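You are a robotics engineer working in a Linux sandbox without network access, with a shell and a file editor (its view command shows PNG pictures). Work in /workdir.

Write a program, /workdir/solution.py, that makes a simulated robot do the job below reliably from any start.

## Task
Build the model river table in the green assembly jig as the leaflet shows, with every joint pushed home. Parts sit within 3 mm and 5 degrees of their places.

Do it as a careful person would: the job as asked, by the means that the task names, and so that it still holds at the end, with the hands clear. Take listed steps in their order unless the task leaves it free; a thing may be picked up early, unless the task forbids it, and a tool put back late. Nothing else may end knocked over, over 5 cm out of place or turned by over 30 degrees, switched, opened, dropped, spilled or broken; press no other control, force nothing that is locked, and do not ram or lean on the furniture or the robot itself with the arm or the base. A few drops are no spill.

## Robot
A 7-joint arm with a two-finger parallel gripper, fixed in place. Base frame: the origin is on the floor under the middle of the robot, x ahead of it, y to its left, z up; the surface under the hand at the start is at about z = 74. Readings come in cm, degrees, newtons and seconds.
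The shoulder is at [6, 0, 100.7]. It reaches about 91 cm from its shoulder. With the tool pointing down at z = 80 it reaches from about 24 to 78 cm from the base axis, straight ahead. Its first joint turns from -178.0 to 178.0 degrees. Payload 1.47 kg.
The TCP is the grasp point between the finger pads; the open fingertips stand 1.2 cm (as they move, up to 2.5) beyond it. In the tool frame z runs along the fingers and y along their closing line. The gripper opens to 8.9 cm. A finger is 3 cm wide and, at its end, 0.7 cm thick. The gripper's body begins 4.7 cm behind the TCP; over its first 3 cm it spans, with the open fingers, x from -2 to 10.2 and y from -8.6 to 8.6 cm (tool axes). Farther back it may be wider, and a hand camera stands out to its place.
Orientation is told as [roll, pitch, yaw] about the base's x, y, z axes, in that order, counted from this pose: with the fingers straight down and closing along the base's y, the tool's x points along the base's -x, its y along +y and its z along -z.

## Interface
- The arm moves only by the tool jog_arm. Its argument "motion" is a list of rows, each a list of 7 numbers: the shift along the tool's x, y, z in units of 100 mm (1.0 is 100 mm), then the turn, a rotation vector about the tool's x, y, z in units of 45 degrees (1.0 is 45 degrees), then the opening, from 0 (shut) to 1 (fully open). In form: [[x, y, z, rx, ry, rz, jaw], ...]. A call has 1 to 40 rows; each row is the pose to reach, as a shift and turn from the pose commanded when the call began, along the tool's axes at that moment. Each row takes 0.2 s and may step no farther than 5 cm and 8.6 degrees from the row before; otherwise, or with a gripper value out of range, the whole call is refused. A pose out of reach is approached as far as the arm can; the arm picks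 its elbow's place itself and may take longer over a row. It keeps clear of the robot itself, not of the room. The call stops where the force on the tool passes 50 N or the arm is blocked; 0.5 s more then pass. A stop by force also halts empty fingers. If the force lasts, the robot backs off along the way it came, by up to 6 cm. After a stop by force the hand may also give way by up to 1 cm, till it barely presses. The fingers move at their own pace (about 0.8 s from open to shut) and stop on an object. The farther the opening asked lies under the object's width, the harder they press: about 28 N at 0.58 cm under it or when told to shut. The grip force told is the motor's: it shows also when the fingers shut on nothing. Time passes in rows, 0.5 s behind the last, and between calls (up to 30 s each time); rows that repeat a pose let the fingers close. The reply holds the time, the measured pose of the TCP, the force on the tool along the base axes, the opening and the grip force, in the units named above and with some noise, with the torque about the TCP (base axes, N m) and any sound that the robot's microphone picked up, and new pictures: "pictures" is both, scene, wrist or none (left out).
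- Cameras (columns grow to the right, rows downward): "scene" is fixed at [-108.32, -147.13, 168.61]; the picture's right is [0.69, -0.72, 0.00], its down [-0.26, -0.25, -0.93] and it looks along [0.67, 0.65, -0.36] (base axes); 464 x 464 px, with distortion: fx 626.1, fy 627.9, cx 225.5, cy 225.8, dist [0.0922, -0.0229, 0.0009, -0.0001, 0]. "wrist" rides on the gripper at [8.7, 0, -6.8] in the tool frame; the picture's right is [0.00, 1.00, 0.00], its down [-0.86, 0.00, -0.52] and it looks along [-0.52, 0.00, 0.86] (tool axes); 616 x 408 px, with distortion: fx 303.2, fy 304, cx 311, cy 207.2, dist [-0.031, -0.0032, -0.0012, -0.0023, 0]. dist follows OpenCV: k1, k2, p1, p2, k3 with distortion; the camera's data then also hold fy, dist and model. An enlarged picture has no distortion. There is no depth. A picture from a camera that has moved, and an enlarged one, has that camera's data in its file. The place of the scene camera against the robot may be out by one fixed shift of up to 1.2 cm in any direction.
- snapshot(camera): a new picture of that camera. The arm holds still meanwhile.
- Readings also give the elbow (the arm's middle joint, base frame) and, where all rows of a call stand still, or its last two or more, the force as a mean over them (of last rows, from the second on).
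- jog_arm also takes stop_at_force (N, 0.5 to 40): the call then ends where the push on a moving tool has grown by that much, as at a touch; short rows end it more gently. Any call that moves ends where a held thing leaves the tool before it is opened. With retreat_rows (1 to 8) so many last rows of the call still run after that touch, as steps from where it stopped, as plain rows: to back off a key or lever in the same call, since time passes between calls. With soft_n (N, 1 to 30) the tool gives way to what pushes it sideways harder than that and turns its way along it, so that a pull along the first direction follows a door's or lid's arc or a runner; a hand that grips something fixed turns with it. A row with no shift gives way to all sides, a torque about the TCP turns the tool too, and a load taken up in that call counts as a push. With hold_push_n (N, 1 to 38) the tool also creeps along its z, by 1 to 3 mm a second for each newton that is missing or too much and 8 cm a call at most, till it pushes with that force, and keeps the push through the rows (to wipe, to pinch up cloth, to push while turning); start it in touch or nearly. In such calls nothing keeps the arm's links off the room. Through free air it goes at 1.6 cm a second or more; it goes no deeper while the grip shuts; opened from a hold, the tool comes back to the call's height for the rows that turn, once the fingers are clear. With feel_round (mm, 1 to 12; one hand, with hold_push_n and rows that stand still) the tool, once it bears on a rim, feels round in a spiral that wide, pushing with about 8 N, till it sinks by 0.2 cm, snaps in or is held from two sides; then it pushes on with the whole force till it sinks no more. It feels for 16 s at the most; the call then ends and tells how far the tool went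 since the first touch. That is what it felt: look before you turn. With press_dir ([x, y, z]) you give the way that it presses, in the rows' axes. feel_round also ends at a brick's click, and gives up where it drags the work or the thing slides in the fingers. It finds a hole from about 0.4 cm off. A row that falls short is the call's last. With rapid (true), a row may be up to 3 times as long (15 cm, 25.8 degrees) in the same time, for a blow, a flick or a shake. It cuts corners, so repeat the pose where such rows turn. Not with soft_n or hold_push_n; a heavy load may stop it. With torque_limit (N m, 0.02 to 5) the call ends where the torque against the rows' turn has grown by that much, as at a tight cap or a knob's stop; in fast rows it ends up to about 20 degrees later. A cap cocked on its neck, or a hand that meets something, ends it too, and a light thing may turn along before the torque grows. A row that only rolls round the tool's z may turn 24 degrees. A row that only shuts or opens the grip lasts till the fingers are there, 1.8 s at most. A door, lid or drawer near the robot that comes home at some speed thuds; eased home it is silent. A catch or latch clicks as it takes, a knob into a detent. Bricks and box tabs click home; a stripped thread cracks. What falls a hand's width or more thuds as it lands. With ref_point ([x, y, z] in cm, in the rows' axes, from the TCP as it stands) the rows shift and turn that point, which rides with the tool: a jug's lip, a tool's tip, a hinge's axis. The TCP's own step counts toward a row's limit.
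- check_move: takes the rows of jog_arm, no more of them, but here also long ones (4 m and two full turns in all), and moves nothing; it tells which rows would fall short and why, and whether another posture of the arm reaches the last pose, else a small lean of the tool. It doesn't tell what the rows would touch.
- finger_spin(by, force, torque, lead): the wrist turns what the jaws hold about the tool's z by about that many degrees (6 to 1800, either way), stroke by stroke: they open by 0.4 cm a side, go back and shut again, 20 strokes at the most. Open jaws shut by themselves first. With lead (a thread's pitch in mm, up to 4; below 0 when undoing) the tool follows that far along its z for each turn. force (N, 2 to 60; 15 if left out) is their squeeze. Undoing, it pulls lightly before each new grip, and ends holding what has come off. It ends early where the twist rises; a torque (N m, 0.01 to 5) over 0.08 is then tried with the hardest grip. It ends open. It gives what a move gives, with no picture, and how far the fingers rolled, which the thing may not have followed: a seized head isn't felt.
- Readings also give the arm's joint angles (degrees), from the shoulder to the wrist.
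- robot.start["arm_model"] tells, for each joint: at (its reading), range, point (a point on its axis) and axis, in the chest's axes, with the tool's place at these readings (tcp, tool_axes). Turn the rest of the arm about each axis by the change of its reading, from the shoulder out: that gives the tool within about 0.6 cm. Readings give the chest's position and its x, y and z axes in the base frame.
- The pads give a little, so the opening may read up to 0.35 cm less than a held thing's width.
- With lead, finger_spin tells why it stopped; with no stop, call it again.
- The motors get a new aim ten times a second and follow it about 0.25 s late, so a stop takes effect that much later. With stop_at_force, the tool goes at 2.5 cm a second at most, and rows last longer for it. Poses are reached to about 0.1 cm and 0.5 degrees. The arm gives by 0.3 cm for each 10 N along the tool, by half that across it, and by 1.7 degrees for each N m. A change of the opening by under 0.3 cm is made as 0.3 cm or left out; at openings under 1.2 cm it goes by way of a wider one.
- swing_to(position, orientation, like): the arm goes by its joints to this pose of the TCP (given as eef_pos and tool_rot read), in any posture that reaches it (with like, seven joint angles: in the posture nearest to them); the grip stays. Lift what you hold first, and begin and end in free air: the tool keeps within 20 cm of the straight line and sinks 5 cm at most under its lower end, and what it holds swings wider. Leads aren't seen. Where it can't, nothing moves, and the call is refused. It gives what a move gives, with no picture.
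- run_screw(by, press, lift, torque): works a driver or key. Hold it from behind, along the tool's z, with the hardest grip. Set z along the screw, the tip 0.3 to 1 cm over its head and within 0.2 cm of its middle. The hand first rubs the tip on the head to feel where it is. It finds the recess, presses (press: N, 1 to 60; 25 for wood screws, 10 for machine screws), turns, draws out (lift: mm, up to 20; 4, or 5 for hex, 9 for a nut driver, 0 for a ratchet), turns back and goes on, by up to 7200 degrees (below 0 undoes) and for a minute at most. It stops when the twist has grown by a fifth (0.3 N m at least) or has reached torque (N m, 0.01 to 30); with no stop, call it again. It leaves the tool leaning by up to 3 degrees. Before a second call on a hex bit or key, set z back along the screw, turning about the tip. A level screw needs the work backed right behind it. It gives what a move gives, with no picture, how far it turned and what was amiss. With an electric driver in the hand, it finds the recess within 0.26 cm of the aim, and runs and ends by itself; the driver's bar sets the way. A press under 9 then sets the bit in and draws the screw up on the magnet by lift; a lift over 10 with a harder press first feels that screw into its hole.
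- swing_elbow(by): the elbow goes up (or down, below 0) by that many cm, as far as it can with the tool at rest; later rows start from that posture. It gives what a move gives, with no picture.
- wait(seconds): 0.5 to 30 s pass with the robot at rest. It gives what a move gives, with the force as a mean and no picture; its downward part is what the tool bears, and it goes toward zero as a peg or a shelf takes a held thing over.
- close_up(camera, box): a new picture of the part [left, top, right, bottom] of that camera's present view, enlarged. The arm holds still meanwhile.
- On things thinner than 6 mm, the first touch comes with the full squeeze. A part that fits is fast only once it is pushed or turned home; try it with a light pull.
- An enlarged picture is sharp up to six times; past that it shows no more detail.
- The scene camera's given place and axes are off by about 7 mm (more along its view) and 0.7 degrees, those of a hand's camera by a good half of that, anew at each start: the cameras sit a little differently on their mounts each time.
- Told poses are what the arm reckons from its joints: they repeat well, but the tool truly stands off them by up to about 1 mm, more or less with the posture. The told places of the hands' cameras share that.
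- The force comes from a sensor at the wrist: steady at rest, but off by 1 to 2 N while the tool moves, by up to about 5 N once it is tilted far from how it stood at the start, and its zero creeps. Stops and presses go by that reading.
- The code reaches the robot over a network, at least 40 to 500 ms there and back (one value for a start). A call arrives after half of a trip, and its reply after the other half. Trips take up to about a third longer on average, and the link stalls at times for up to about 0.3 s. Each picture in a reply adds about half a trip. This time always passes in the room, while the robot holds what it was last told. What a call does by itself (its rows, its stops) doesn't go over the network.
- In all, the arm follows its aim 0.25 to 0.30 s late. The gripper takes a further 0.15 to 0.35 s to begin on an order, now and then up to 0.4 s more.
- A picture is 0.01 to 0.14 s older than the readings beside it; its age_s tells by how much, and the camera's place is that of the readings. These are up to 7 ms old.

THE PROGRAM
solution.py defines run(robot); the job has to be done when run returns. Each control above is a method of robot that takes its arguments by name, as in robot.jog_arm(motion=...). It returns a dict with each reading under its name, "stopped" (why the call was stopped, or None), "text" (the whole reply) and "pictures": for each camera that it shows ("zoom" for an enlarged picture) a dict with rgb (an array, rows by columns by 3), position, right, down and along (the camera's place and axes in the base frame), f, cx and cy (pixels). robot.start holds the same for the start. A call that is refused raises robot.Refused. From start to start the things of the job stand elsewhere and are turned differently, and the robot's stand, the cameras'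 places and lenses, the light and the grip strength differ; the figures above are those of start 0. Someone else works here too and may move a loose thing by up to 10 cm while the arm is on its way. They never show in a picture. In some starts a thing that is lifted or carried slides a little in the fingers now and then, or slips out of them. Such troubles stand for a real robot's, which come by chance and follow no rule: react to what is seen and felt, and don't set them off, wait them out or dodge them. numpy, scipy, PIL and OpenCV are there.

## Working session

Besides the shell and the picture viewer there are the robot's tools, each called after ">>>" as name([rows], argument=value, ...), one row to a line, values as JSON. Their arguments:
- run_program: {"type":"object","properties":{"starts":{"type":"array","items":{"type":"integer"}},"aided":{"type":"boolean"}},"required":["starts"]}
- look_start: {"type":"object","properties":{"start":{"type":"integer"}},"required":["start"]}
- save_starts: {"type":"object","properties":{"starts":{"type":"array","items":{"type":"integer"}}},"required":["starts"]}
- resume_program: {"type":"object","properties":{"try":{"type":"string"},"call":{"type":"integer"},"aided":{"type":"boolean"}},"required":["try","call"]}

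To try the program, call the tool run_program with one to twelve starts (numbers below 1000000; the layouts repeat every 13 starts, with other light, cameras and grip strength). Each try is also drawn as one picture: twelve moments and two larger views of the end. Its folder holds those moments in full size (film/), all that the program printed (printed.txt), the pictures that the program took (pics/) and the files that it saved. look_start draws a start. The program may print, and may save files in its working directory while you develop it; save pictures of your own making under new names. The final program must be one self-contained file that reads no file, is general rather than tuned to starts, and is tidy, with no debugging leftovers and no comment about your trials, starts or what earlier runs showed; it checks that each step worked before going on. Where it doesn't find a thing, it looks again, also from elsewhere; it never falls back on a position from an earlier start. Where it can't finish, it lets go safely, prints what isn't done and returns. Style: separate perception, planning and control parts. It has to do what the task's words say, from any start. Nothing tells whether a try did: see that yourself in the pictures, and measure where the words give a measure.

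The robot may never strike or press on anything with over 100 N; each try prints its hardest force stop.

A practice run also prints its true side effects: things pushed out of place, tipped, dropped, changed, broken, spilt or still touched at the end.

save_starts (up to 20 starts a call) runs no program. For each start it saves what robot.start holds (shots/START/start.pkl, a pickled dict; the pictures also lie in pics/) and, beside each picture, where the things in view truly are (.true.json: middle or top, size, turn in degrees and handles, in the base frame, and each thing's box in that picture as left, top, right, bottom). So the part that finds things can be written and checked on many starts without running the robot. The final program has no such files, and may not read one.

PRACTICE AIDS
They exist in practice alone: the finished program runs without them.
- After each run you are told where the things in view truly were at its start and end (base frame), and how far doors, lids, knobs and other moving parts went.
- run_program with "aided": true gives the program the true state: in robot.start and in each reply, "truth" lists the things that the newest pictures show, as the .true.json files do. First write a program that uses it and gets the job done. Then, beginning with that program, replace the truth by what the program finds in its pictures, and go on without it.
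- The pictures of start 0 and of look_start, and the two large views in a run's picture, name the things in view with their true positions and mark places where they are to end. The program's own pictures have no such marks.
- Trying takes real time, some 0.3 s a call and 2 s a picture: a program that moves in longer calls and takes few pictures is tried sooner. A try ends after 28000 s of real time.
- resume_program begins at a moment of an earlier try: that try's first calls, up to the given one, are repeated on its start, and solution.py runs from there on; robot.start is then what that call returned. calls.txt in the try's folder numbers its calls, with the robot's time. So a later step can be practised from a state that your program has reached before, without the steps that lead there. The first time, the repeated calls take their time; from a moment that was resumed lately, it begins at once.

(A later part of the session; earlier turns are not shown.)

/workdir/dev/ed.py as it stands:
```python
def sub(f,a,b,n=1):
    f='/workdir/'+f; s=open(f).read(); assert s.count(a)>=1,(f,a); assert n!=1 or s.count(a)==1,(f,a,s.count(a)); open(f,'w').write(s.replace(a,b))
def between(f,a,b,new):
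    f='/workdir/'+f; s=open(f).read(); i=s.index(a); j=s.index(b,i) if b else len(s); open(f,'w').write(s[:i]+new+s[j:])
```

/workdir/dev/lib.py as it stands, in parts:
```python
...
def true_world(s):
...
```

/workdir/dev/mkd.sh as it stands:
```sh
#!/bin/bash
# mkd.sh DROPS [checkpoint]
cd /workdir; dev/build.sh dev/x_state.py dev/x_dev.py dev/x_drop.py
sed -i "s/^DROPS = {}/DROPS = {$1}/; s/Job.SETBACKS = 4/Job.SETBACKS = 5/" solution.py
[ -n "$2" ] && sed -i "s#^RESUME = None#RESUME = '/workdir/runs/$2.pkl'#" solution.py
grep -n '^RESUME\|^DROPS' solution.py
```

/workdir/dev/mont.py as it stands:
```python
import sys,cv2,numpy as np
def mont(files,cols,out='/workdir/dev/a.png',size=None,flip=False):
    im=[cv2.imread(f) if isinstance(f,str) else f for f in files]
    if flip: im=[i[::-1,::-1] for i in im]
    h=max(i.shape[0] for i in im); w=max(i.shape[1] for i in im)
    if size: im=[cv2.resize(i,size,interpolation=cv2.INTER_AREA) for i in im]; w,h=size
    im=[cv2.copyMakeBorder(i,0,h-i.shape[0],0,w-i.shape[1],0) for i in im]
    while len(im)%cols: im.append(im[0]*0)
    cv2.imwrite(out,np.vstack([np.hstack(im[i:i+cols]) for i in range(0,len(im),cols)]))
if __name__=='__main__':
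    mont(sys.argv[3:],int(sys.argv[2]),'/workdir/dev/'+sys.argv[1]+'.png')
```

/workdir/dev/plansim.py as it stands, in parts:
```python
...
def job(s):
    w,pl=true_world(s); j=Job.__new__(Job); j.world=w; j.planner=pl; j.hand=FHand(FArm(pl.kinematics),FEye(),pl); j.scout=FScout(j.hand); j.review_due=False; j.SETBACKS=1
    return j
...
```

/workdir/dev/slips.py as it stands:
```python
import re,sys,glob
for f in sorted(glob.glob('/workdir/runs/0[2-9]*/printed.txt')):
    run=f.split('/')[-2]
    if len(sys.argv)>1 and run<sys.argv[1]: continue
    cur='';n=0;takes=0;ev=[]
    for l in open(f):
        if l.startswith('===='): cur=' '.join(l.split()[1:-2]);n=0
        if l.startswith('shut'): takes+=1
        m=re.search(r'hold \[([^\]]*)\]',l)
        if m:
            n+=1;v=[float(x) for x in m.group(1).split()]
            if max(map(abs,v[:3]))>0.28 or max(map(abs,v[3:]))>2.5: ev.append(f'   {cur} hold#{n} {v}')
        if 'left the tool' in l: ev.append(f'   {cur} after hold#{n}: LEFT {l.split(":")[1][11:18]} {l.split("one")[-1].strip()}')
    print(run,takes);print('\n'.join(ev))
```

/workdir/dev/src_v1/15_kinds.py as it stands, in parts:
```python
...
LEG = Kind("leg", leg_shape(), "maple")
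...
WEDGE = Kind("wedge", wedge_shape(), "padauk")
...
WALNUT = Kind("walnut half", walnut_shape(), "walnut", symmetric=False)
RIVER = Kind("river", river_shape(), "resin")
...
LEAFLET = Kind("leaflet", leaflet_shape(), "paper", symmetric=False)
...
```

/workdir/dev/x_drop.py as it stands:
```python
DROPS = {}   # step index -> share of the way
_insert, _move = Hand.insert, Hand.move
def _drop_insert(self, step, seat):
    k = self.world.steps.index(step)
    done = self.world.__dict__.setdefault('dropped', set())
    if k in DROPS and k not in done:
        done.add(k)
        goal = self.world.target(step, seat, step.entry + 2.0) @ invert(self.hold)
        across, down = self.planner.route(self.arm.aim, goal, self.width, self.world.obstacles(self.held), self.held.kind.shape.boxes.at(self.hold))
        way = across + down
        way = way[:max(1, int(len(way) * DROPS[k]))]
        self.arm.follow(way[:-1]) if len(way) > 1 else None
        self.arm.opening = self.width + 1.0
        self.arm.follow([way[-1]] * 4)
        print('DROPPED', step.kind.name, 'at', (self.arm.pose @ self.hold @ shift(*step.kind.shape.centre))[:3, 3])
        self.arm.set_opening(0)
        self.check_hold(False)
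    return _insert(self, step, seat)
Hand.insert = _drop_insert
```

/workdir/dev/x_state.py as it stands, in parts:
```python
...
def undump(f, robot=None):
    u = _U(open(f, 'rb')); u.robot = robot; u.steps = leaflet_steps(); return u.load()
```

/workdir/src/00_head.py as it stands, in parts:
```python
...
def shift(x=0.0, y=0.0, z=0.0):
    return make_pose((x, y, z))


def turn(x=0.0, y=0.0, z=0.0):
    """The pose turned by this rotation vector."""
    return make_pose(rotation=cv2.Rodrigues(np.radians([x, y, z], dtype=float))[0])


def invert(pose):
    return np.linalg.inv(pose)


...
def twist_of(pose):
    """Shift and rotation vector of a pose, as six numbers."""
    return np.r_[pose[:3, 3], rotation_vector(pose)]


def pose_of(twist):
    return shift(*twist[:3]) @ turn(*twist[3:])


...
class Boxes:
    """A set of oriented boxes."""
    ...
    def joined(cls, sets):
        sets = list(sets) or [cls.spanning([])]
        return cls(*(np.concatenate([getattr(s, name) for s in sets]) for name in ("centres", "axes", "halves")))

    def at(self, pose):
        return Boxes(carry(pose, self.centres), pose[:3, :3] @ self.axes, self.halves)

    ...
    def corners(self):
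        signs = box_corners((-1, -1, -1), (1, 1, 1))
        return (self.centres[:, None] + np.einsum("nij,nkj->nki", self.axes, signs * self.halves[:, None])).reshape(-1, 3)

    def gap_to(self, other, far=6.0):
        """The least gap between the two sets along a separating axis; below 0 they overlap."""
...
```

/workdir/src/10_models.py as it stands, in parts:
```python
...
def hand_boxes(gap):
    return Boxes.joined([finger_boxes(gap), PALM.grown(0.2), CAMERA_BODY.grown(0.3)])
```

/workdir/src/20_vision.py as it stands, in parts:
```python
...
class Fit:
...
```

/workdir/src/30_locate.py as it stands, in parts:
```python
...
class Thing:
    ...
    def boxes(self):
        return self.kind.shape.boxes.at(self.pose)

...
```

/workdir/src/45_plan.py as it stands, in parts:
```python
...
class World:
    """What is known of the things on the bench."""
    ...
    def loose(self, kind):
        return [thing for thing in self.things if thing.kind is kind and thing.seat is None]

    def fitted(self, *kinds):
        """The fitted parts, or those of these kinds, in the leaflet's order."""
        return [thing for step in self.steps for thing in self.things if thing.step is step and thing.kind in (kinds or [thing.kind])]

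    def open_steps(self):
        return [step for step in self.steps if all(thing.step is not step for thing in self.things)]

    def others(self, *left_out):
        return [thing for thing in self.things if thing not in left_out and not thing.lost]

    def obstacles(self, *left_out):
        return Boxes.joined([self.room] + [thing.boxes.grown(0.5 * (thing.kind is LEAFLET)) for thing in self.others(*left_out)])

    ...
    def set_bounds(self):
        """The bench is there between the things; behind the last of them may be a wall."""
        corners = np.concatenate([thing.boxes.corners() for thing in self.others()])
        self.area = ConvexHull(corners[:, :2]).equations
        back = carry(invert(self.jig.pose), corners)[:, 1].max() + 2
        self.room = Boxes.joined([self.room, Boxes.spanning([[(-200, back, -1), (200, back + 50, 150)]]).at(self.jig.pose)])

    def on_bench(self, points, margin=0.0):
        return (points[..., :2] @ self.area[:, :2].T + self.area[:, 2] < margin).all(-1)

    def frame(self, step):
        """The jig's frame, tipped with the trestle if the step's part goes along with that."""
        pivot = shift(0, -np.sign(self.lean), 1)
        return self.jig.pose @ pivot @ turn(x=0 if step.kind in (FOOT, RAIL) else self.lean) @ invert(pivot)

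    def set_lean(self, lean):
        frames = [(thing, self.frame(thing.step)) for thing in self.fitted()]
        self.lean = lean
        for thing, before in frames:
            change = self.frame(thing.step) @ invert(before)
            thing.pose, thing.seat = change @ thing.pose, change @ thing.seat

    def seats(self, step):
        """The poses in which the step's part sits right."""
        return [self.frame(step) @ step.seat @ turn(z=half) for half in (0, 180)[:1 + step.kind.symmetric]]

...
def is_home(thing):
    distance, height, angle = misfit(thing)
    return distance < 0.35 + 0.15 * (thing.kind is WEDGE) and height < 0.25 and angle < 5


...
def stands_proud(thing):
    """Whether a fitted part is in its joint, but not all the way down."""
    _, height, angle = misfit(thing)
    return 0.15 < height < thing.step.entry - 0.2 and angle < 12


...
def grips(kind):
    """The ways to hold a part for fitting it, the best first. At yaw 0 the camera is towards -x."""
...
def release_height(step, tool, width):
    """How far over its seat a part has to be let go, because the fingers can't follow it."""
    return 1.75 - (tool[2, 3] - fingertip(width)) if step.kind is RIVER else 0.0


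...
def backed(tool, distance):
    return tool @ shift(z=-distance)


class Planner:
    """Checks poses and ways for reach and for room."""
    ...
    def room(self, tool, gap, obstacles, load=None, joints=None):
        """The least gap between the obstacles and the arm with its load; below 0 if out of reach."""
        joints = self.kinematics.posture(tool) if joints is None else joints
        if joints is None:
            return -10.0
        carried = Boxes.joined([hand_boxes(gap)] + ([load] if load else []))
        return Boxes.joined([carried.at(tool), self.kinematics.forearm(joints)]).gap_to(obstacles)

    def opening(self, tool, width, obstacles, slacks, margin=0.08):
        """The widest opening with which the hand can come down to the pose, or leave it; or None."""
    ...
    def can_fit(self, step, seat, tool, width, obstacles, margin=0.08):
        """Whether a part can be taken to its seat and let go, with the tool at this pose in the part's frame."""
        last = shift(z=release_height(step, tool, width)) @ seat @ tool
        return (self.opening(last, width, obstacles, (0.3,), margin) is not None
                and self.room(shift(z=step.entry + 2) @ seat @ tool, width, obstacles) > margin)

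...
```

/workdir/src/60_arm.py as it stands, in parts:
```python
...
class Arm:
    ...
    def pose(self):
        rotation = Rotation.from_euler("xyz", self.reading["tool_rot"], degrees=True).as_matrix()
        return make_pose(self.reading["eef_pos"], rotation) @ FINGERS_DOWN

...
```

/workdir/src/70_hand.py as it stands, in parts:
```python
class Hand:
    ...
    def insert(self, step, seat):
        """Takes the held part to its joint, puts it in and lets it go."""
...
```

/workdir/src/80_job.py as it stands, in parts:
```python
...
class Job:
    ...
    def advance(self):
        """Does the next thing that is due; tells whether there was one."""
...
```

```bash
cd /workdir; grep -n "====\|Setback\|spot\|^\[c" runs/035_start22/printed.txt | cut -c1-150 | head -70; python3 dev/slips.py 035 | cut -c1-170; grep -n -A22 "step 11" runs/035_start21/printed.txt | cut -c1-180; cat dev/lib.py
```

```text
25:[c90]
26:==== step 0 foot t 158.1
36:[c135]
37:==== step 1 foot t 254.5
47:[c178]
48:==== step 2 foot rail t 325.2
58:[c232]
59:==== step 4 leg t 416.2
70:[c283]
71:==== step 3 leg t 504.9
82:[c334]
83:==== step 5 stretcher t 597.2
94:[c387]
101:[c417]
102:==== step 6 wedge t 740.0
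115:[c498]
123:[c531]
124:==== step 7 wedge t 964.7
134:[c577]
143:[c607]
144:==== step 8 bearer t 1118.3
155:[c657]
156:==== step 9 bearer t 1220.9
167:[c710]
178:[c740]
179:==== step 10 walnut half t 1357.0
191:[c808]
192:==== step 11 walnut half t 1492.2
204:[c873]
205:==== relocate river t 1615.3
211:spot None
214:[c908]
215:==== relocate river t 1705.6
221:spot None
224:[c941]
225:==== relocate river t 1775.0
231:spot None
234:[c975]
235:==== relocate river t 1847.7
241:spot None
244:[c1009]
245:==== relocate river t 1921.3
251:spot None
254:[c1041]
255:==== relocate river t 1992.3
261:spot None
264:[c1075]
265:==== relocate river t 2066.4
271:spot None
274:[c1109]
275:==== relocate river t 2139.4
281:spot None
284:[c1143]
285:==== relocate river t 2212.9
287:Setback: the river can't be brought to where it can be taken.
288:[c1152]
289:==== relocate river t 2222.9
291:Setback: the river can't be brought to where it can be taken.
292:[c1159]
293:==== relocate river t 2232.4
295:Setback: the river can't be brought to where it can be taken.
296:[c1166]
297:==== relocate river t 2241.5
299:Setback: the river can't be brought to where it can be taken.
300:[c1173]
035_start21 13

035_start22 20

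204:==== step 11 walnut half t 1246.4
205-[k82] sight walnut half [ 0.12 -0.05 -0.12  0.    0.    0.11] 0.94 0.84
206-at grip walnut half 2.0 7.96 True [-0.01 -0.01 -0.05 -0.   -0.2  -0.1 ] 0.83 0.63 [ 0.04 -0.03  0.1   1.79 -0.43 -0.27]
207-shut 6.31 6.36 28.1 [0.2, 0.3, 0.3]
208-[k83] hold [ 0.03  0.02 -0.02 -0.04 -0.02  0.02] 0.89 0.82
209-[k84] hold [ 0.02  0.   -0.01 -0.03  0.01 -0.03] 0.91 0.81
210-hover (0, 0) [-0.03  0.03 -0.04 -0.22 -0.06  0.23]
211-stopped: stopped in row 13: the force on the tool changed by as much as was asked; the commanded pose now lies on the row's line, as far along as the tool got 1.34 0.26 [0.2, 0
212-down 1.33 [-0.02  0.05  1.37 -0.22 -0.07  0.2 ] [0.3, 0.5, -1.5]
213-[k85] hold [-0.06  0.01 -0.02 -0.09 -0.15  0.45] 0.86 0.75
214-[k86] hold [-0.01  0.01 -0.   -0.09 -0.06  0.  ] 0.88 0.74
215-hover (0, 0) [-0.02  0.03  0.05  0.    0.08  0.29]
216-stopped: stopped in row 13: the force on the tool changed by as much as was asked; the commanded pose now lies on the row's line, as far along as the tool got 1.27 0.17 [0.5, 0
217-down 1.28 [0.01 0.   1.33 0.   0.17 0.05] [0.4, 0.3, -1.2]
218-[k87] hold [-0.02 -0.01 -0.   -0.07 -0.17  0.14] 0.83 0.64
219-[k88] hold [ 0.   -0.    0.   -0.07 -0.11 -0.02] 0.82 0.61
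220-hover (0.1, 0) [ 0.02  0.01  0.05 -0.04 -0.05 -0.  ]
221-stopped: stopped in row 13: the force on the tool changed by as much as was asked; the commanded pose now lies on the row's line, as far along as the tool got 1.19 0.16 [0.3, 0
222-down 1.22 [-0.01 -0.03  1.27 -0.04 -0.06 -0.14] [0.4, 0.7, -1.4]
223-[k89] hold [ 0.   -0.    0.   -0.07 -0.1  -0.01] 0.84 0.65
224-[k90] hold [ 0.   -0.    0.01 -0.07 -0.11 -0.02] 0.86 0.64
225-hover (-0.1, 0) [ 0.    0.03  0.07 -0.18  0.17  0.03]
226-stopped: stopped in row 14: the force on the tool changed by as much as was asked; the commanded pose now lies on the row's line, as far along as the tool got 1.23 0.28 [0.1, 0
import glob,sys,pickle,time
sys.path.insert(0,'/workdir/dev')
exec(''.join(open(f).read() for f in sorted(glob.glob('/workdir/src/[0-9]*.py'))+['/workdir/dev/x_state.py']))
from mont import mont
np.set_printoptions(precision=3,suppress=True,linewidth=160)
X11=pose_of([0.189,0.375,-0.101,0.3,-0.11,-0.222])
def pk(f): return list(pickle.load(open(f,'rb'))['pictures'].values())[0]
def LS(n,ids,run='007_start11'): return [Shot(pk(f'/workdir/runs/{run}/{n}_{i}.pkl'),X11,8.88) for i in ids]
def draw(shot,items,occ=(),sc=1):
    im=np.ascontiguousarray(cv2.resize(shot.rgb[...,::-1],None,fx=sc,fy=sc,interpolation=cv2.INTER_CUBIC))
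    for shape,pose in items:
        v=visible_edges(shape,pose,shot,occ)
        for p in shot.project(carry(pose,shape.points[v]))[0]:
            cv2.circle(im,tuple(int(round(x)) for x in ((p+.5)*sc-.5)*16),12,(255,255,0),-1,cv2.LINE_AA,4)
    return im
def edge_report(shape,pose,shots,occ=(),sym=True):
    rows={}
    for shot in shots:
        v=visible_edges(shape,pose,shot,occ)
        if v.sum()<8: continue
        m=match_edges(shape,pose,np.eye(4),shot,v,0.08)
        tan={tuple(p):t for p,t in zip(shape.points,shape.tangents)}
        for p,o,s,sl in zip(m.points,m.offsets,m.strengths,m.slopes):
            t=tan[tuple(p)]; ax=np.argmax(np.abs(t))
            if abs(t[ax])<0.999: key=('slant',)
            else: key=('xyz'[ax],)+tuple(np.round(np.abs(np.delete(p,ax)),2))
            k=np.argmin(np.abs(o)+10*(s<0.2))
            sg=np.sign(p+1e-9)
            if s[k]>0.2 and abs(o[k])<0.12: rows.setdefault(key,[]).append((*(sl[:3]*sg),o[k]))
    for k,r in sorted(rows.items(),key=str):
        r=np.array(r)
        if len(r)>6:
            d=np.linalg.solve(r[:,:3].T@r[:,:3]+0.03*len(r)*np.eye(3),r[:,:3].T@r[:,3])
            print('   ',k[0],np.array(k[1:]),len(r),d, ' <<<' if np.abs(d).max()>0.015 else '')
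def survey_shots(s,run='010',X=np.eye(4)):
    d=pickle.load(open(f'/workdir/runs/{run}_start{s}/survey.pkl','rb'))
    out=[]
    for r in d['views']:
        out.append(Shot(r['pictures']['wrist'],X,r['finger_gap']))
    th={}
    for r in [d['start']]+d['views']:
        for t in r['truth']: th[(t['name'],tuple(t['centre']))]=t
    return out,list(th.values())
KINDS = {k.name: k for k in (FOOT, RAIL, LEG, STRETCHER, WEDGE, BEARER, WALNUT, RIVER, JIG, HOLDER, LEAFLET)}
def load_world(s):
    w=World(); w.things=[Thing(KINDS[n],p) for n,p in pickle.load(open(f'/workdir/dev/world{s}.pkl','rb'))]
    for t in w.things:
        z={JIG:74.9,LEG:74.8,WEDGE:74.8}.get(t.kind,74)
        t.pose=shift(*t.pose[:2,3],z)@turn(z=heading(t.pose[:3,0]))
    w.jig=w.things[0]; w.jig.seat=w.jig.pose
    k=Kinematics(pickle.load(open(f'/workdir/shots/{s}/start.pkl','rb')))
    return w,Planner(k,w)
def load_keep(f):
    d=pickle.load(open(f,'rb')); shots=[]
    for p in d['shots']:
        s=Shot.__new__(Shot); s.__dict__.update(p); s.fingers=Boxes(**p['fingers']); s._blurred={}; shots.append(s)
    d['shots']=shots; d['kind']=KINDS[d['kind']]; d['others']=[Thing(KINDS[n],p,seat=q) for n,p,q in d['others']]
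    return d

NAMES={'table foot':FOOT,'table leg':LEG,'tusk wedge':WEDGE,'top bearer':BEARER,'walnut top half':WALNUT,'foot rail':RAIL,'slotted stretcher':STRETCHER,'resin river':RIVER,'slotted block':HOLDER}
def true_world(s):
    w,pl=load_world(s); tr=survey_shots(s)[1]; ds=[]
    for t in w.things:
        c=[np.array(x['centre'][:2])-t.middle[:2] for x in tr if NAMES.get(x['name']) is t.kind]
        if c:
            d=min(c,key=np.linalg.norm); t.pose=shift(*d)@t.pose; ds.append(d)
    for t in w.things:
        if t.kind in(JIG,LEAFLET): t.pose=shift(*np.mean(ds,0))@t.pose
    w.jig.seat=w.jig.pose; w.set_bounds()
    return w,pl
def plan_pic(w,extra=(),sc=7):
    im=np.full((int(150*sc*0.75),int(160*sc*0.8),3),255,np.uint8)
    def px(p): return np.round(np.c_[(64-p[:,1])*sc,(105-p[:,0])*sc]).astype(np.int32)
    for r in (30,60,72): cv2.circle(im,tuple(map(int,px(np.array([[6.,0]]))[0])),r*sc,(200,200,200))
    for boxes,col in [(t.boxes,(0,0,0) if t.seat is None else (0,140,0)) for t in w.things]+[(w.clutter,(255,0,255))]+[(e,(0,0,255)) for e in extra]:
        for c in boxes.corners().reshape(-1,8,3): cv2.polylines(im,[cv2.convexHull(px(c))],True,col)
    for t in w.things: cv2.putText(im,t.kind.name[:3],tuple(map(int,px(t.middle[None])[0])),0,.45,(255,0,0))
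    return im
```

View /workdir/runs/035_start22/film.png

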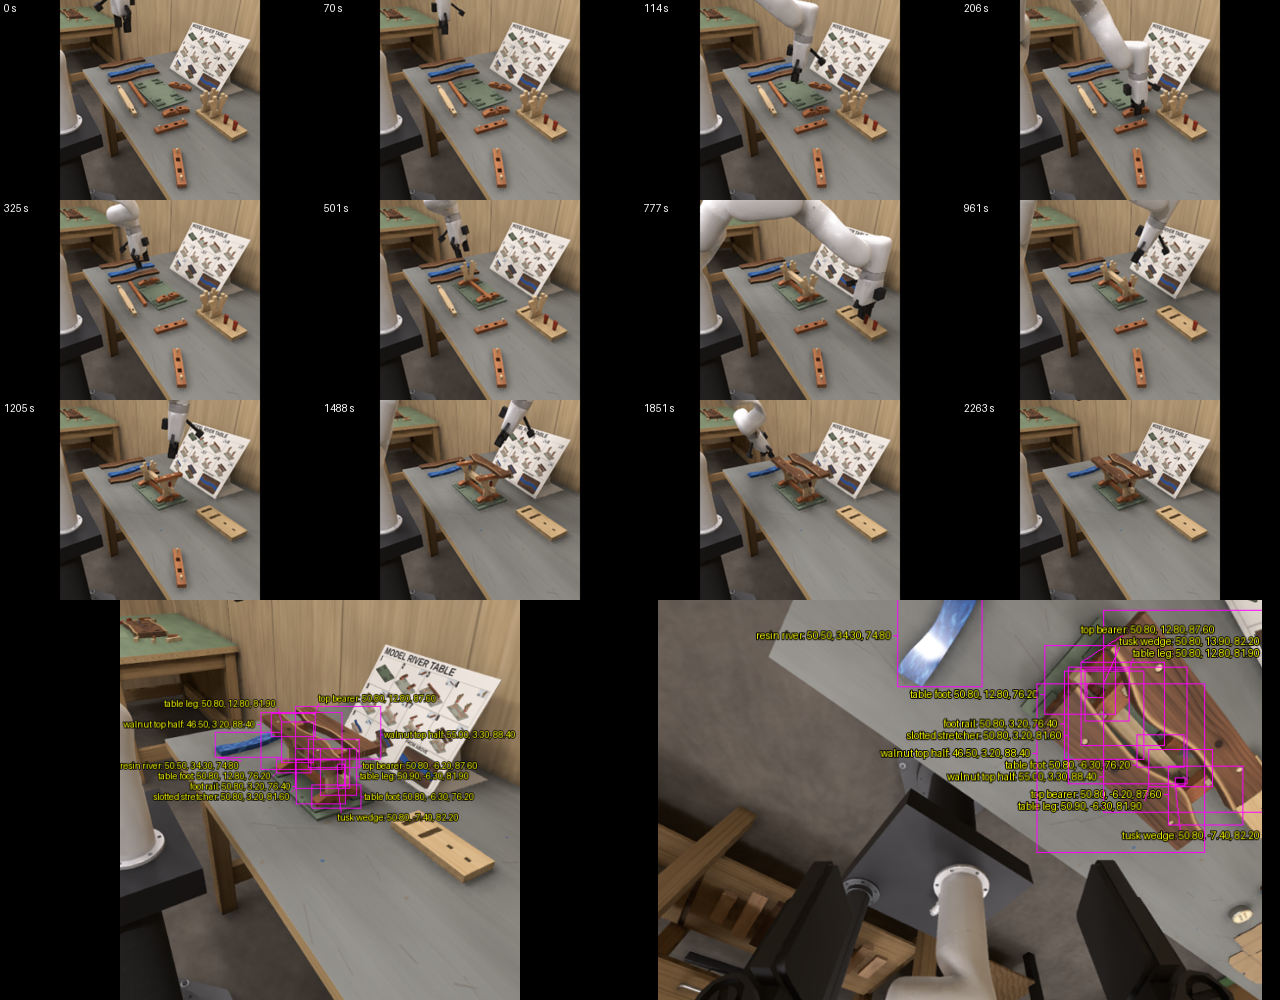

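```bash
cd /workdir/dev && sed -n 179,204p ../runs/035_start22/printed.txt | cut -c1-170; cat > t50.py <<'E'
from lib import *
j=undump('../runs/035_start22/c0873.pkl'); w=j.world; pl=j.planner
t=w.loose(RIVER)[0]; step=w.steps[12]; obs=w.obstacles(t)
for g in grips(RIVER):
    tool=t.pose@g.tool
    print(pl.opening(tool,g.width,obs,(0.8,.5,.25)))
    for seat in w.seats(step):
        last=shift(z=release_height(step,g.tool,g.width))@seat@g.tool
        print('  ',pl.can_fit(step,seat,g.tool,g.width,obs),pl.room(last,g.width,obs),pl.room(last,g.width+.6,obs),[(o.kind.name,round(hand_boxes(g.width).at(last).gap_to(o.boxes),2)) for o in w.others(t) if hand_boxes(g.width).at(last).gap_to(o.boxes)<1])
for o in w.fitted(WALNUT): print(twist_of(invert(o.seat)@o.pose))
E
python3 t50.py; sed -n 226,240p ../runs/035_start21/printed.txt | cut -c1-150;  sed -n 190,204p ../runs/035_start21/printed.txt | cut -c1-150
```

```text
==== step 10 walnut half t 1357.0
[k73] sight walnut half [ 0.17 -0.13  0.03  0.01  0.03 -0.12] 0.88 0.82
at grip walnut half 0.0 6.57 True [-0.   -0.03  0.01 -0.11  0.03 -0.19] 0.74 0.54 [ 0.08 -0.04 -0.01 -0.61 -0.37 -0.17]
shut 4.95 4.97 27.6 [-0.5, -0.7, 0.6]
[k74] hold [ 0.04  0.01 -0.    0.03 -0.05  0.02] 0.94 0.89
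[k75] hold [ 0.02 -0.    0.01 -0.01  0.04  0.09] 0.93 0.8
hover (0, 0) [ 0.04 -0.03  0.    0.13 -0.13 -0.06]
down -0.01 [ 0.01  0.03  0.04  0.13 -0.13 -0.02] [0.4, -0.5, -0.8]
lean -4.1 [-4.09 -4.11] [0.31 0.37 0.06 0.39 0.07]
[k76] inspect walnut half [-0.2  -0.14 -0.05  0.98  0.07  0.32] 0.59 0.4 423.25 0.02
[k77] inspect bearer [-0.1  -0.07 -0.03  0.    0.41  0.76] 0.55 0.36 315.8 0.01
[k78] inspect bearer [-0.13 -0.09 -0.01 -0.01 -0.34  0.54] 0.54 0.33 302.4 0.01
[c808]
==== step 11 walnut half t 1492.2
[k79] sight walnut half [ 0.24 -0.1   0.02  0.01  0.04 -0.01] 0.86 0.79
at grip walnut half 0.0 6.57 True [-0.02  0.02 -0.01 -0.01  0.14 -0.19] 0.84 0.72 [ 0.09 -0.02 -0.01 -0.51 -0.01 -0.07]
shut 4.95 4.97 27.8 [0.3, -0.8, 0.0]
[k80] hold [ 0.06  0.04 -0.01  0.01 -0.07  0.09] 0.92 0.87
[k81] hold [-0.   -0.01  0.01 -0.07  0.09  0.18] 0.89 0.84
hover (0, 0) [ 0.   -0.01  0.03 -0.06 -0.06  0.22]
down -0.05 [ 0.04  0.01 -0.   -0.06 -0.17  0.12] [0.4, -0.4, -0.9]
lean 0.0 [0.85 0.46] [0.42 0.18 0.26 0.08 0.04]
[k82] inspect walnut half [-0.09 -0.05  0.02  1.61  0.23 -0.  ] 0.52 0.38 561.25 0.01
[k83] inspect bearer [-0.14  0.01 -0.05  0.96  0.46 -0.53] 0.58 0.35 86.4 0.02
[k84] inspect bearer [-0.12 -0.04  0.    0.47 -0.41 -0.17] 0.56 0.38 97.4 0.01
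[c873]
5.859999999999999
   False 0.06900183784938063 0.15555265753686953 [('walnut half', np.float64(0.07)), ('walnut half', np.float64(0.21))]
   False 0.06900183784938063 0.15555265753686953 [('walnut half', np.float64(0.07)), ('walnut half', np.float64(0.21))]
5.859999999999999
   False 0.06900183784938152 0.15555265753687042 [('walnut half', np.float64(0.07)), ('walnut half', np.float64(0.21))]
   False 0.06900183784938152 0.15555265753687042 [('walnut half', np.float64(0.07)), ('walnut half', np.float64(0.21))]
5.859999999999999
   False 0.06899048027666455 0.155541299964153 [('walnut half', np.float64(0.07)), ('walnut half', np.float64(0.21))]
   False 0.06899048027666455 0.155541299964153 [('walnut half', np.float64(0.07)), ('walnut half', np.float64(0.21))]
5.859999999999999
   False 0.06899048027666543 0.1555412999641539 [('walnut half', np.float64(0.07)), ('walnut half', np.float64(0.21))]
   False 0.06899048027666543 0.1555412999641539 [('walnut half', np.float64(0.07)), ('walnut half', np.float64(0.21))]
[-0.215 -0.122 -0.028  0.983  0.048  0.322]
[ 0.095  0.025 -0.007 -1.606 -0.235 -0.001]
stopped: stopped in row 14: the force on the tool changed by as much as was asked; the commanded pose now lies on the row's line, as far along as the 
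down 1.2 [ 0.02  0.    1.24 -0.18  0.27 -0.01] [0.6, 0.8, -1.3]
[k91] hold [-0.01  0.   -0.01 -0.05 -0.15  0.13] 0.82 0.6
[k92] hold [ 0.01  0.   -0.   -0.04 -0.12 -0.03] 0.83 0.6
hover (0, 0.1) [ 0.    0.    0.04 -0.06 -0.06 -0.04]
stopped: stopped in row 13: the force on the tool changed by as much as was asked; the commanded pose now lies on the row's line, as far along as the 
down 1.29 [-0.06  0.    1.34 -0.06  0.04 -0.08] [0.5, 0.2, -1.5]
[k93] hold [-0.01  0.   -0.   -0.04 -0.17  0.11] 0.8 0.61
[k94] hold [ 0.19 -0.02  0.05  0.06 -2.05 -0.65] 0.92 0.8
hover (0, -0.1) [-0.02  0.04 -0.03  0.13  0.11 -0.03]
down -0.04 [-0.   -0.05  0.01  0.03  0.01 -0.06] [0.2, 0.9, -0.6]
lean 0.0 [-0.19 -0.09] [0.57 0.32 0.56 0.12 0.04]
[k95] inspect walnut half [-0.04  0.01 -0.05 -0.02  0.16  0.04] 0.66 0.49 497.0 0.01
[k96] inspect bearer [-0.06  0.05 -0.06 -0.24  0.77  0.38] 0.73 0.54 78.6 0.01
[k97] inspect bearer [-0.08  0.03 -0.02 -0.12 -0.24 -0.27] 0.67 0.36 118.0 0.01
[c799]
==== step 10 walnut half t 1143.0
[k76] sight walnut half [ 0.2  -0.1  -0.07  0.   -0.01  0.27] 0.89 0.83
at grip walnut half 0.0 5.97 True [ 0.    0.03 -0.04 -0.1  -0.11 -0.06] 0.8 0.72 [ 0.06 -0.01  0.06 -0.49 -0.42 -0.1 ]
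shut 4.96 4.97 26.9 [0.3, -0.4, 1.2]
[k77] hold [ 0.02  0.05 -0.04  0.01  0.05  0.17] 0.95 0.88
[k78] hold [-0.   -0.01 -0.01 -0.02  0.09  0.08] 0.89 0.71
hover (0, 0) [ 0.02  0.03 -0.02 -0.03  0.05 -0.  ]
down -0.05 [-0.    0.    0.   -0.03 -0.15 -0.01] [-0.1, 0.4, 0.0]
lean -3.97 [-3.93 -4.  ] [0.69 0.78 0.07 0.72 0.1 ]
[k79] inspect walnut half [-0.15  0.02 -0.02 -1.21  0.13  0.06] 0.61 0.51 407.25 0.01
[k80] inspect bearer [-0.08  0.05 -0.06 -0.    0.65  0.45] 0.7 0.49 347.0 0.01
[k81] inspect bearer [-0.12 -0.04  0.01 -0.24 -0.05 -0.14] 0.68 0.55 326.4 0.01
[c867]
==== step 11 walnut half t 1246.4
```

```bash
cd /workdir/dev && cat > t51.py <<'E'
from plansim import *
j=job(9); w=j.world; pl=j.planner
w.things=[t for t in w.things if t.kind is not LEAFLET]
for k,step in enumerate(w.steps):
    t=w.loose(step.kind)[0]
    if k==11: w.set_lean(-4)
    if k==12: w.set_lean(0)
    obs=Boxes.joined([w.jig.boxes]+[o.boxes for o in w.fitted()])
    out=[]
    for g in grips(step.kind):
        r=[]
        for seat in w.seats(step):
            last=shift(z=release_height(step,g.tool,g.width))@seat@g.tool
            r.append(min([hand_boxes(g.width).at(last).gap_to(obs)]+[hand_boxes(g.width+.6).at(backed(last,b)).gap_to(obs) for b in (0,2,4)]))
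        out.append((g.cost,max(r)))
    c=np.array(out)
    print(k,step.kind.name,len(c),'first',c[:4,1].round(2),'n in [-.1,.2]',[(a,round(b,2)) for a,b in out if -.1<b<.2][:12])
    t.step=step; t.seat=t.pose=w.seats(step)[0]
E
python3 t51.py | sed 's/np.float64//g'
```

```text
0 foot 84 first [0.4 0.4 1.1 1.1] n in [-.1,.2] [(2.6, (0.15)), (2.6, (0.15)), (3.6, (0.15)), (3.6, (0.15))]
1 foot 84 first [0.4 0.4 1.1 1.1] n in [-.1,.2] [(2.6, (0.15)), (2.6, (0.15)), (3.6, (0.15)), (3.6, (0.15))]
2 foot rail 20 first [1.   1.   1.55 1.55] n in [-.1,.2] []
3 leg 38 first [5.74 5.74 6.   6.  ] n in [-.1,.2] []
4 leg 38 first [5.74 5.74 6.   6.  ] n in [-.1,.2] []
5 stretcher 12 first [2.04 2.04 2.49 2.49] n in [-.1,.2] []
6 wedge 20 first [0.21 0.21 0.21 0.21] n in [-.1,.2] [(1.6, (-0.07)), (1.6, (-0.07)), (2.6, (-0.07)), (2.6, (-0.07))]
7 wedge 20 first [0.21 0.21 0.21 0.21] n in [-.1,.2] [(1.6, (-0.07)), (1.6, (-0.07)), (2.6, (-0.07)), (2.6, (-0.07))]
8 bearer 84 first [0.7 0.7 0.7 0.7] n in [-.1,.2] []
9 bearer 84 first [0.7 0.7 0.7 0.7] n in [-.1,.2] []
10 walnut half 56 first [3.85 3.85 3.85 3.85] n in [-.1,.2] []
11 walnut half 56 first [1.82 1.82 1.82 1.82] n in [-.1,.2] []
12 river 4 first [0.15 0.15 0.15 0.15] n in [-.1,.2] [(0.0, (0.15)), (0.0, (0.15)), (1.0, (0.15)), (1.0, (0.15))]
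```

```bash
cd /workdir && python3 - <<'E'
import sys; sys.path.insert(0,'dev')
from ed import *
sub('src/45_plan.py', '''        """Whether a part can be taken to its seat and let go, with the tool at this pose in the part's frame."""
        last = shift(z=release_height(step, tool, width)) @ seat @ tool
''','''        """Whether a part can be taken down to just over its seat and let go, with the tool at this pose in the part's frame."""
        last = shift(z=release_height(step, tool, width) + 0.2) @ seat @ tool
''')
E
for r in runs/02[5-9]* runs/03*; do echo -n "$r: "; awk '/^==== /{printf " |%s",($2=="step"?$3:"r")} /^down /{printf " %s",$2} /^pushed/{printf "p%s",$2} /^pressed/{printf " P"} /^wedge down/{printf " %s",substr($3,1,1)} /^Setback/{printf " SB"}' $r/printed.txt; echo; done
```

```text
runs/025_start1:  |0 SB |0 -0.01 |1 -0.01 |2 0.03 |3 0.01 |4 -0.0 |5 -0.01 |6 T |7 SB |7 T P |8 -0.02 |9 -0.03 |10 -0.05 |11 -0.01 |12 -0.0
runs/025_start3:  |0 0.01 |1 -0.01 |2 -0.08 |3 0.02 |4 -0.01 |5 -0.01 |6 T |7 T |8 0.01 |r |9 0.07 |10 -0.05 |r SB SB SB SB SB SB
runs/026_start7:  |0 SB |0 0.03 |r |1 0.02 |2 0.08 |3 SB |3 0.01 SB SB SB SB SB SB SB SB
runs/027_start7:  |r |r |4 0.02 |5 SB |5 0.05 |6 SB |r SB |6 T SB SB SB SB SB SB SB
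runs/028_start7:  SB |6 T SB SB SB SB SB SB SB SB SB
runs/029_start12:  |0 0.01 |r |1 -0.0 |2 0.02 |3 0.03 |4 0.01 |5 0.01 |6 T |7 T P |8 0.03 |9 -0.0 |10 -0.03 |11 1.35 1.36 -0.01 |12 0.0
runs/029_start4:  |r |r |r |0 0.05 |1 0.05 |2 1.34 0.13 |3 0.02 |4 0.04 |5 0.04 |6 T |7 T P |8 0.23 |r SB |9 0.0 SB SB SB SB
runs/030_start17:  |r SB |r |r |0 0.68 0.69 0.7 0.7 0.74 0.09 |1 0.67 0.68 0.7 0.69 0.77 0.08 |2 0.11 |3 SB |3 0.07 |4 SB |r SB |r |4 1.37 1.36 0.07 |5 0.12 |6 T |7 F T P |r |8 0.16 |r |9 0.06 |10 0.06 |r |11 0.05 |12 -0.08
runs/030_start23:  |0 -0.0 |1 -0.0 |2 0.05 |3 0.02 |4 0.03 |5 0.02 |6 F F F F F F F F F SB |6 T P |7 T P |r |8 -0.04 |r |9 -0.03 |10 -0.06 |11 -0.03 |12 0.06
runs/033_start16:  |r |0 -0.01 |1 0.02 |2 0.13 |3 -0.02 |4 SB |r SB |r SB |r SB
runs/033_start18:  |0 0.02 |r |r |r |1 -0.03 |2 0.02 |3 -0.0 |4 -0.03 |5 -0.02 |6 F F T |7 F F F T P |8 -0.0 |9 SB |9 -0.04 |10 -0.03 |11 -0.04 |12 -0.02
runs/033_start19:  |0 -0.01 |1 -0.03 |2 0.06 |3 0.04 |4 -0.02 |5 0.01 |6 F F F T P P |7 T P |8 -0.01 |9 -0.05 |10 -0.07 |11 -0.02 |12 -0.0
runs/034_start16:  |r SB |r |4 1.2 0.03 |5 -0.03 |6 T P |7 F T P |8 -0.02 |9 0.0 |10 -0.04 |11 -0.02 |12 SB |12 -0.06
runs/035_start21:  |0 0.02 |1 -0.03 |2 0.03 |4 0.05 |3 0.08 |5 0.03 |6 F F T P |7 T P |8 0.04 |9 -0.02 |10 -0.05 |11 1.33 1.28 1.22 1.2 1.29 -0.04 |12 -0.0
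runs/035_start22:  |0 0.0 |1 -0.03 |2 0.07 |4 0.02 |3 0.1 |5 0.01 |6 T P |7 T |8 0.06 |9 -0.02 |10 -0.01 |11 -0.05 |r |r |r |r |r |r |r |r |r SB |r SB |r SB |r SB
```

```bash
cd /workdir/dev && cat > noisesim.py <<'E'
from plansim import *
import plansim
def trial(seed,verb=False):
    rng=np.random.default_rng(seed); s=seed%13
    j=job(s); w=j.world; plansim.VERB=verb
    def noisy(thing,*a,**k):
        m=shift(*thing.kind.shape.centre)
        if thing.seat is None: return Fit(shift(*rng.normal(size=3)*(.03,.03,0))@thing.pose,1,1,100,np.zeros(6))
        long=thing.kind.shape.size.max()
        while True:
            p=thing.seat@m@pose_of(rng.normal(size=6)*(.09,.09,.05,.8,4/long,4/long))@invert(m)
            t=Thing(thing.kind,p,thing.step,thing.seat)
            if is_home(t) and not stands_proud(t): return Fit(p,1,1,100,np.zeros(6))
    import lib
    for mod in (lib,plansim): mod.fit_loose=noisy; mod.fit_in_place=noisy
    moved=[]; t0=time.time(); errs=[]
    when=set(rng.choice(13,2)); 
    for it in range(70):
        k=13-len(w.open_steps())
        if k in when and not j.hand.held:
            when.discard(k); kind=w.steps[k].kind
            if kind not in (LEG,WEDGE):
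                t=w.loose(kind)[int(rng.integers(len(w.loose(kind))))]
                for _ in range(100):
                    p=shift(*turn(z=rng.random()*360)[:3,0]*rng.uniform(4,10))@t.pose@turn(z=rng.uniform(-20,20))
                    b=kind.shape.boxes.at(p)
                    if b.gap_to(Boxes.joined(x.boxes for x in w.others(t)))>0.3 and w.on_bench(b.corners(),4).all(): t.pose=p; moved.append(kind.name); break
        try:
            if not j.advance(): break
        except Trouble as e:
            errs.append(str(e))
            if len(errs)>5: break
    print(seed,'lay',s,'OK' if not w.open_steps() else 'FAIL',moved,[(x.kind.name,x.moves) for x in w.things if x.moves],'drags',getattr(j.hand,'drags',0),errs,round(time.time()-t0),flush=True)
    return j
if __name__=='__main__':
    for seed in range(int(sys.argv[1]),int(sys.argv[2])): trial(seed,len(sys.argv)>3)
E
export OMP_NUM_THREADS=1 OPENBLAS_NUM_THREADS=1; (timeout 550 python3 noisesim.py 0 26 > n1.txt 2>&1 &) ; timeout 550 python3 noisesim.py 26 52 > n2.txt 2>&1; cat n1.txt n2.txt | cut -c1-250
```

```text
0 lay 0 OK ['bearer', 'walnut half'] [] drags 0 [] 17
1 lay 1 OK [] [] drags 0 [] 18
2 lay 2 OK ['walnut half'] [] drags 0 [] 17
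3 lay 3 OK ['foot', 'walnut half'] [('walnut half', 1)] drags 0 [] 22
4 lay 4 OK ['bearer', 'river'] [('bearer', 1), ('walnut half', 1)] drags 0 [] 23
5 lay 5 OK ['bearer', 'walnut half'] [('foot', 1), ('leg', 1), ('leg', 1)] drags 0 [] 102
6 lay 6 OK ['stretcher'] [] drags 0 [] 16
7 lay 7 OK ['bearer', 'river'] [] drags 0 [] 15
8 lay 8 OK ['bearer'] [] drags 0 [] 14
9 lay 9 OK ['stretcher', 'walnut half'] [] drags 0 [] 15
10 lay 10 OK ['walnut half', 'river'] [('walnut half', 1), ('bearer', 1)] drags 0 [] 27
11 lay 11 OK ['foot'] [] drags 0 [] 16
Traceback (most recent call last):
  File "/workdir/dev/noisesim.py", line 36, in <module>
    for seed in range(int(sys.argv[1]),int(sys.argv[2])): trial(seed,len(sys.argv)>3)
                                                          ~~~~~^^^^^^^^^^^^^^^^^^^^^^
  File "/workdir/dev/noisesim.py", line 5, in trial
    j=job(s); w=j.world; plansim.VERB=verb
  File "/workdir/dev/plansim.py", line 43, in job
    w,pl=true_world(s); j=Job.__new__(Job); j.world=w; j.planner=pl; j.hand=FHand(FArm(pl.kinematics),FEye(),pl); j.scout=FScout(j.hand); j.review_due=False; j.SETBACKS=1
         ~~~~~~~~~~^^^
  File "/workdir/dev/lib.py", line 62, in true_world
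    w,pl=load_world(s); tr=survey_shots(s)[1]; ds=[]
         ~~~~~~~~~~^^^
  File "/workdir/dev/lib.py", line 46, in load_world
    w=World(); w.things=[Thing(KINDS[n],p) for n,p in pickle.load(open(f'/workdir/dev/world{s}.pkl','rb'))]
                                                                  ~~~~^^^^^^^^^^^^^^^^^^^^^^^^^^^^^^^^^^^
FileNotFoundError: [Errno 2] No such file or directory: '/workdir/dev/world12.pkl'
26 lay 0 OK ['walnut half'] [] drags 0 [] 16
27 lay 1 OK ['foot', 'bearer'] [] drags 0 [] 18
28 lay 2 OK ['bearer', 'walnut half'] [] drags 0 [] 18
29 lay 3 OK ['foot', 'river'] [('walnut half', 1)] drags 0 [] 21
30 lay 4 OK ['foot'] [('bearer', 1), ('bearer', 1), ('walnut half', 1)] drags 0 [] 29
31 lay 5 OK ['walnut half'] [('foot', 1), ('leg', 1), ('leg', 1)] drags 0 [] 104
32 lay 6 OK ['foot rail', 'walnut half'] [('walnut half', 1)] drags 0 [] 21
33 lay 7 OK ['stretcher', 'walnut half'] [] drags 0 [] 16
34 lay 8 OK ['foot'] [] drags 0 [] 15
35 lay 9 OK ['foot'] [] drags 0 [] 15
36 lay 10 OK ['foot rail'] [('bearer', 1)] drags 0 [] 26
37 lay 11 OK ['foot rail', 'bearer'] [] drags 0 [] 17
Traceback (most recent call last):
  File "/workdir/dev/noisesim.py", line 36, in <module>
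    for seed in range(int(sys.argv[1]),int(sys.argv[2])): trial(seed,len(sys.argv)>3)
                                                          ~~~~~^^^^^^^^^^^^^^^^^^^^^^
  File "/workdir/dev/noisesim.py", line 5, in trial
    j=job(s); w=j.world; plansim.VERB=verb
  File "/workdir/dev/plansim.py", line 43, in job
    w,pl=true_world(s); j=Job.__new__(Job); j.world=w; j.planner=pl; j.hand=FHand(FArm(pl.kinematics),FEye(),pl); j.scout=FScout(j.hand); j.review_due=False; j.SETBACKS=1
         ~~~~~~~~~~^^^
  File "/workdir/dev/lib.py", line 62, in true_world
    w,pl=load_world(s); tr=survey_shots(s)[1]; ds=[]
         ~~~~~~~~~~^^^
  File "/workdir/dev/lib.py", line 46, in load_world
    w=World(); w.things=[Thing(KINDS[n],p) for n,p in pickle.load(open(f'/workdir/dev/world{s}.pkl','rb'))]
                                                                  ~~~~^^^^^^^^^^^^^^^^^^^^^^^^^^^^^^^^^^^
FileNotFoundError: [Errno 2] No such file or directory: '/workdir/dev/world12.pkl'
```

```bash
cd /workdir/dev && ls ../runs/029_start12/c*.pkl | head -2; python3 - <<'E'
import re
s=open('lib.py').read()
s=s.replace('''def true_world(s):
''','''def true_world(s):
    if s==12:
        import glob
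        j=undump(sorted(glob.glob('/workdir/runs/029_start12/c*.pkl'))[0]); w=World(); w.things=[Thing(t.kind,t.pose) for t in j.world.things]; w.jig=w.things[0]; w.jig.seat=w.jig.pose; w.set_bounds()
        return w,Planner(j.planner.kinematics,w)
''')
open('lib.py','w').write(s)
E
export OMP_NUM_THREADS=1 OPENBLAS_NUM_THREADS=1; timeout 200 python3 noisesim.py 12 13; nohup nice python3 noisesim.py 52 130 > n3.txt 2>&1 &
cd /workdir; dev/mkd.sh "10: 0.3, 11: 0.55, 12: 0.8" 035_start22/c0740
```

```text
../runs/029_start12/c0090.pkl
../runs/029_start12/c0139.pkl
12 lay 12 OK [] [('foot', 1)] drags 0 [] 20
2490 solution.py
2458:RESUME = '/workdir/runs/035_start22/c0740.pkl'
2472:DROPS = {10: 0.3, 11: 0.55, 12: 0.8}   # step index -> share of the way
```

>>> resume_program(try="035_start22", call=740)

```text
start 22: the program ran to its end; ended at 3078 s after 815 calls; force stops 0; side effects: none; picture: runs/036_start22/film.png
truly, at the start (base frame, cm): table foot middle [48.3, -16.4, 75.3], turned 81.0 degrees; table leg middle [59.6, -23.2, 80.5], turned -90.0 degrees; tusk wedge middle [59.7, -33.5, 77.4], turned -90.0 degrees; top bearer middle [41.1, -23.5, 75.6], turned -96.0 degrees; walnut top half middle [48.3, 25.2, 74.8], turned 0.0 degrees; table foot middle [63.3, 1.5, 75.3], turned 35.0 degrees; table leg middle [59.7, -28.2, 80.5], turned -90.0 degrees; tusk wedge middle [59.7, -37.9, 77.4], turned -90.0 degrees; top bearer middle [32.4, -40.7, 75.6], turned 151.0 degrees; walnut top half middle [50.0, 46.9, 74.8], turned 0.0 degrees; foot rail middle [40.8, 6.8, 75.0], turned -97.0 degrees; slotted stretcher middle [33.5, 3.7, 75.1], turned -97.0 degrees; resin river middle [50.7, 34.2, 74.8], turned 5.0 degrees
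truly, at the end (base frame, cm): table foot middle [50.8, -6.3, 76.2], turned 90.0 degrees; table leg middle [50.8, 12.8, 81.9], turned 90.0 degrees; tusk wedge middle [50.8, -7.4, 82.1], turned 90.0 degrees; top bearer middle [50.8, -6.2, 87.6], turned -90.0 degrees; walnut top half middle [55.1, 3.3, 88.4], turned -90.0 degrees; table foot middle [50.8, 12.8, 76.2], turned 90.0 degrees; table leg middle [50.9, -6.3, 81.9], turned 90.0 degrees; top bearer middle [50.8, 12.8, 87.6], turned -90.0 degrees; walnut top half middle [46.5, 3.3, 88.4], turned 90.0 degrees; foot rail middle [50.8, 3.2, 76.4], turned 90.0 degrees; slotted stretcher middle [50.8, 3.2, 81.6], turned 90.0 degrees; resin river middle [50.7, 3.3, 88.4], turned -90.0 degrees
r [-0.12  0.07 -0.1   0.91 -0.53 -0.01] 0.83 0.31 126.4 0.05
[c1368]
==== step 12 river t 2711.8
[k62] sight river [ 0.02  0.03  0.04 -0.28  0.06 -0.01] 0.9 0.78
at grip river 0.0 5.86 True [ 0.03 -0.01 -0.01 -0.11  0.16  0.06] 0.75 0.57 [ 0.03 -0.02  0.01  0.3   0.49  0.09]
shut 4.29 4.26 27.3 [0.0, -0.6, 0.8]
[k63] hold [-0.04 -0.02 -0.01 -0.02  0.03  0.02] 0.84 0.77
[k64] hold [-0.04  0.01  0.01 -0.05  0.04 -0.04] 0.85 0.61
hover (0, 0) [ 0.03  0.   -0.01  0.18  0.04  0.22]
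down -0.03 [ 0.01  0.01 -0.03  0.18  0.04  0.03] [0.6, -0.8, -1.3]
[k65] inspect river [-0.18 -0.08 -0.06 -0.54  0.18  0.04] 0.9 0.64 136.0 0.02
[c1420]
[k66] inspect foot [-0.03  0.   -0.01  0.03 -0.15  0.73] 0.63 0.36 71.2 0.02
[k67] inspect foot [-0.07  0.03  0.02  0.42 -0.08  0.82] 0.57 0.35 80.2 0.02
[k68] inspect foot rail [ 0.09 -0.1  -0.04 -0.64 -1.49 -0.64] 0.58 0.27 52.8 0.04
doubt leg [ 0.01  0.04  1.21  0.14 -0.44  1.12] 0.81 0.66 12.6 [0.12 0.19 0.08 2.27 1.53 0.85]
[k69] inspect leg [-0.1   0.17  0.03  0.29 -0.28 -0.09] 0.67 0.49 102.4 0.01
doubt leg [-0.03  0.01  0.02  0.68 -0.5   1.26] 0.7 0.6 11.0 [0.07 0.08 0.15 1.16 1.07 0.69]
[k70] inspect leg [ 0.12 -0.01 -0.18  0.14 -0.63 -0.57] 0.65 0.38 99.0 0.02
[k71] inspect stretcher [ 0.   -0.02  0.02  0.63 -0.22  0.2 ] 0.93 0.55 18.4 0.04
doubt wedge [ 0.11 -0.06 -0.03  0.12  1.12  0.45] 0.0 0.0 0.0 [0.15 0.15 0.15 1.5  1.5  1.5 ]
[k72] inspect wedge [ 0.02 -0.36  0.05  1.35 -0.48  1.75] 0.58 0.34 26.9 0.03
doubt wedge [-0.04  0.06  0.01  0.18  1.54  2.27] 0.0 0.0 0.0 [0.15 0.15 0.15 1.5  1.5  1.5 ]
[k73] inspect wedge [ 0.18 -0.03 -0.08  0.36  1.36  1.73] 0.72 0.39 23.6 0.03
doubt bearer [ 0.02 -0.09 -0.03 -1.15 -0.44  0.  ] 0.53 0.25 35.8 [0.02 0.07 0.03 1.1  0.37 0.72]
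[k74] inspect bearer [-0.01  0.   -0.01 -0.5  -0.14 -0.21] 0.79 0.51 25.8 0.04
doubt bearer [ 0.03 -0.    0.04  1.29 -0.72 -0.32] 0.44 0.2 30.2 [0.02 0.04 0.02 1.09 0.18 0.35]
[k75] inspect bearer [-0.17  0.03  0.06 -0.14 -0.93 -0.01] 0.58 0.32 41.4 0.04
[k76] inspect walnut half [-0.08 -0.03 -0.05 -0.46  0.21 -0.07] 0.74 0.56 239.75 0.02
[k77] inspect walnut half [-0.15 -0.06 -0.05 -0.13  0.    0.29] 0.68 0.53 312.75 0.01
[k78] inspect river [-0.28 -0.11 -0.09 -0.74  0.1   0.2 ] 0.78 0.38 182.25 0.03
doubt foot rail [-0.08 -0.03 -0.03 -0.25  0.16  0.1 ] 0.79 0.63 69.8 [0.01 0.06 0.1  0.42 0.58 0.39]
[k79] inspect foot rail [-0.07 -0.05 -0.05  0.33  0.08  0.23] 0.85 0.62 252.8 0.01
[c1551]
The table is built, and every part was seen in its seat.
cpu 287
```

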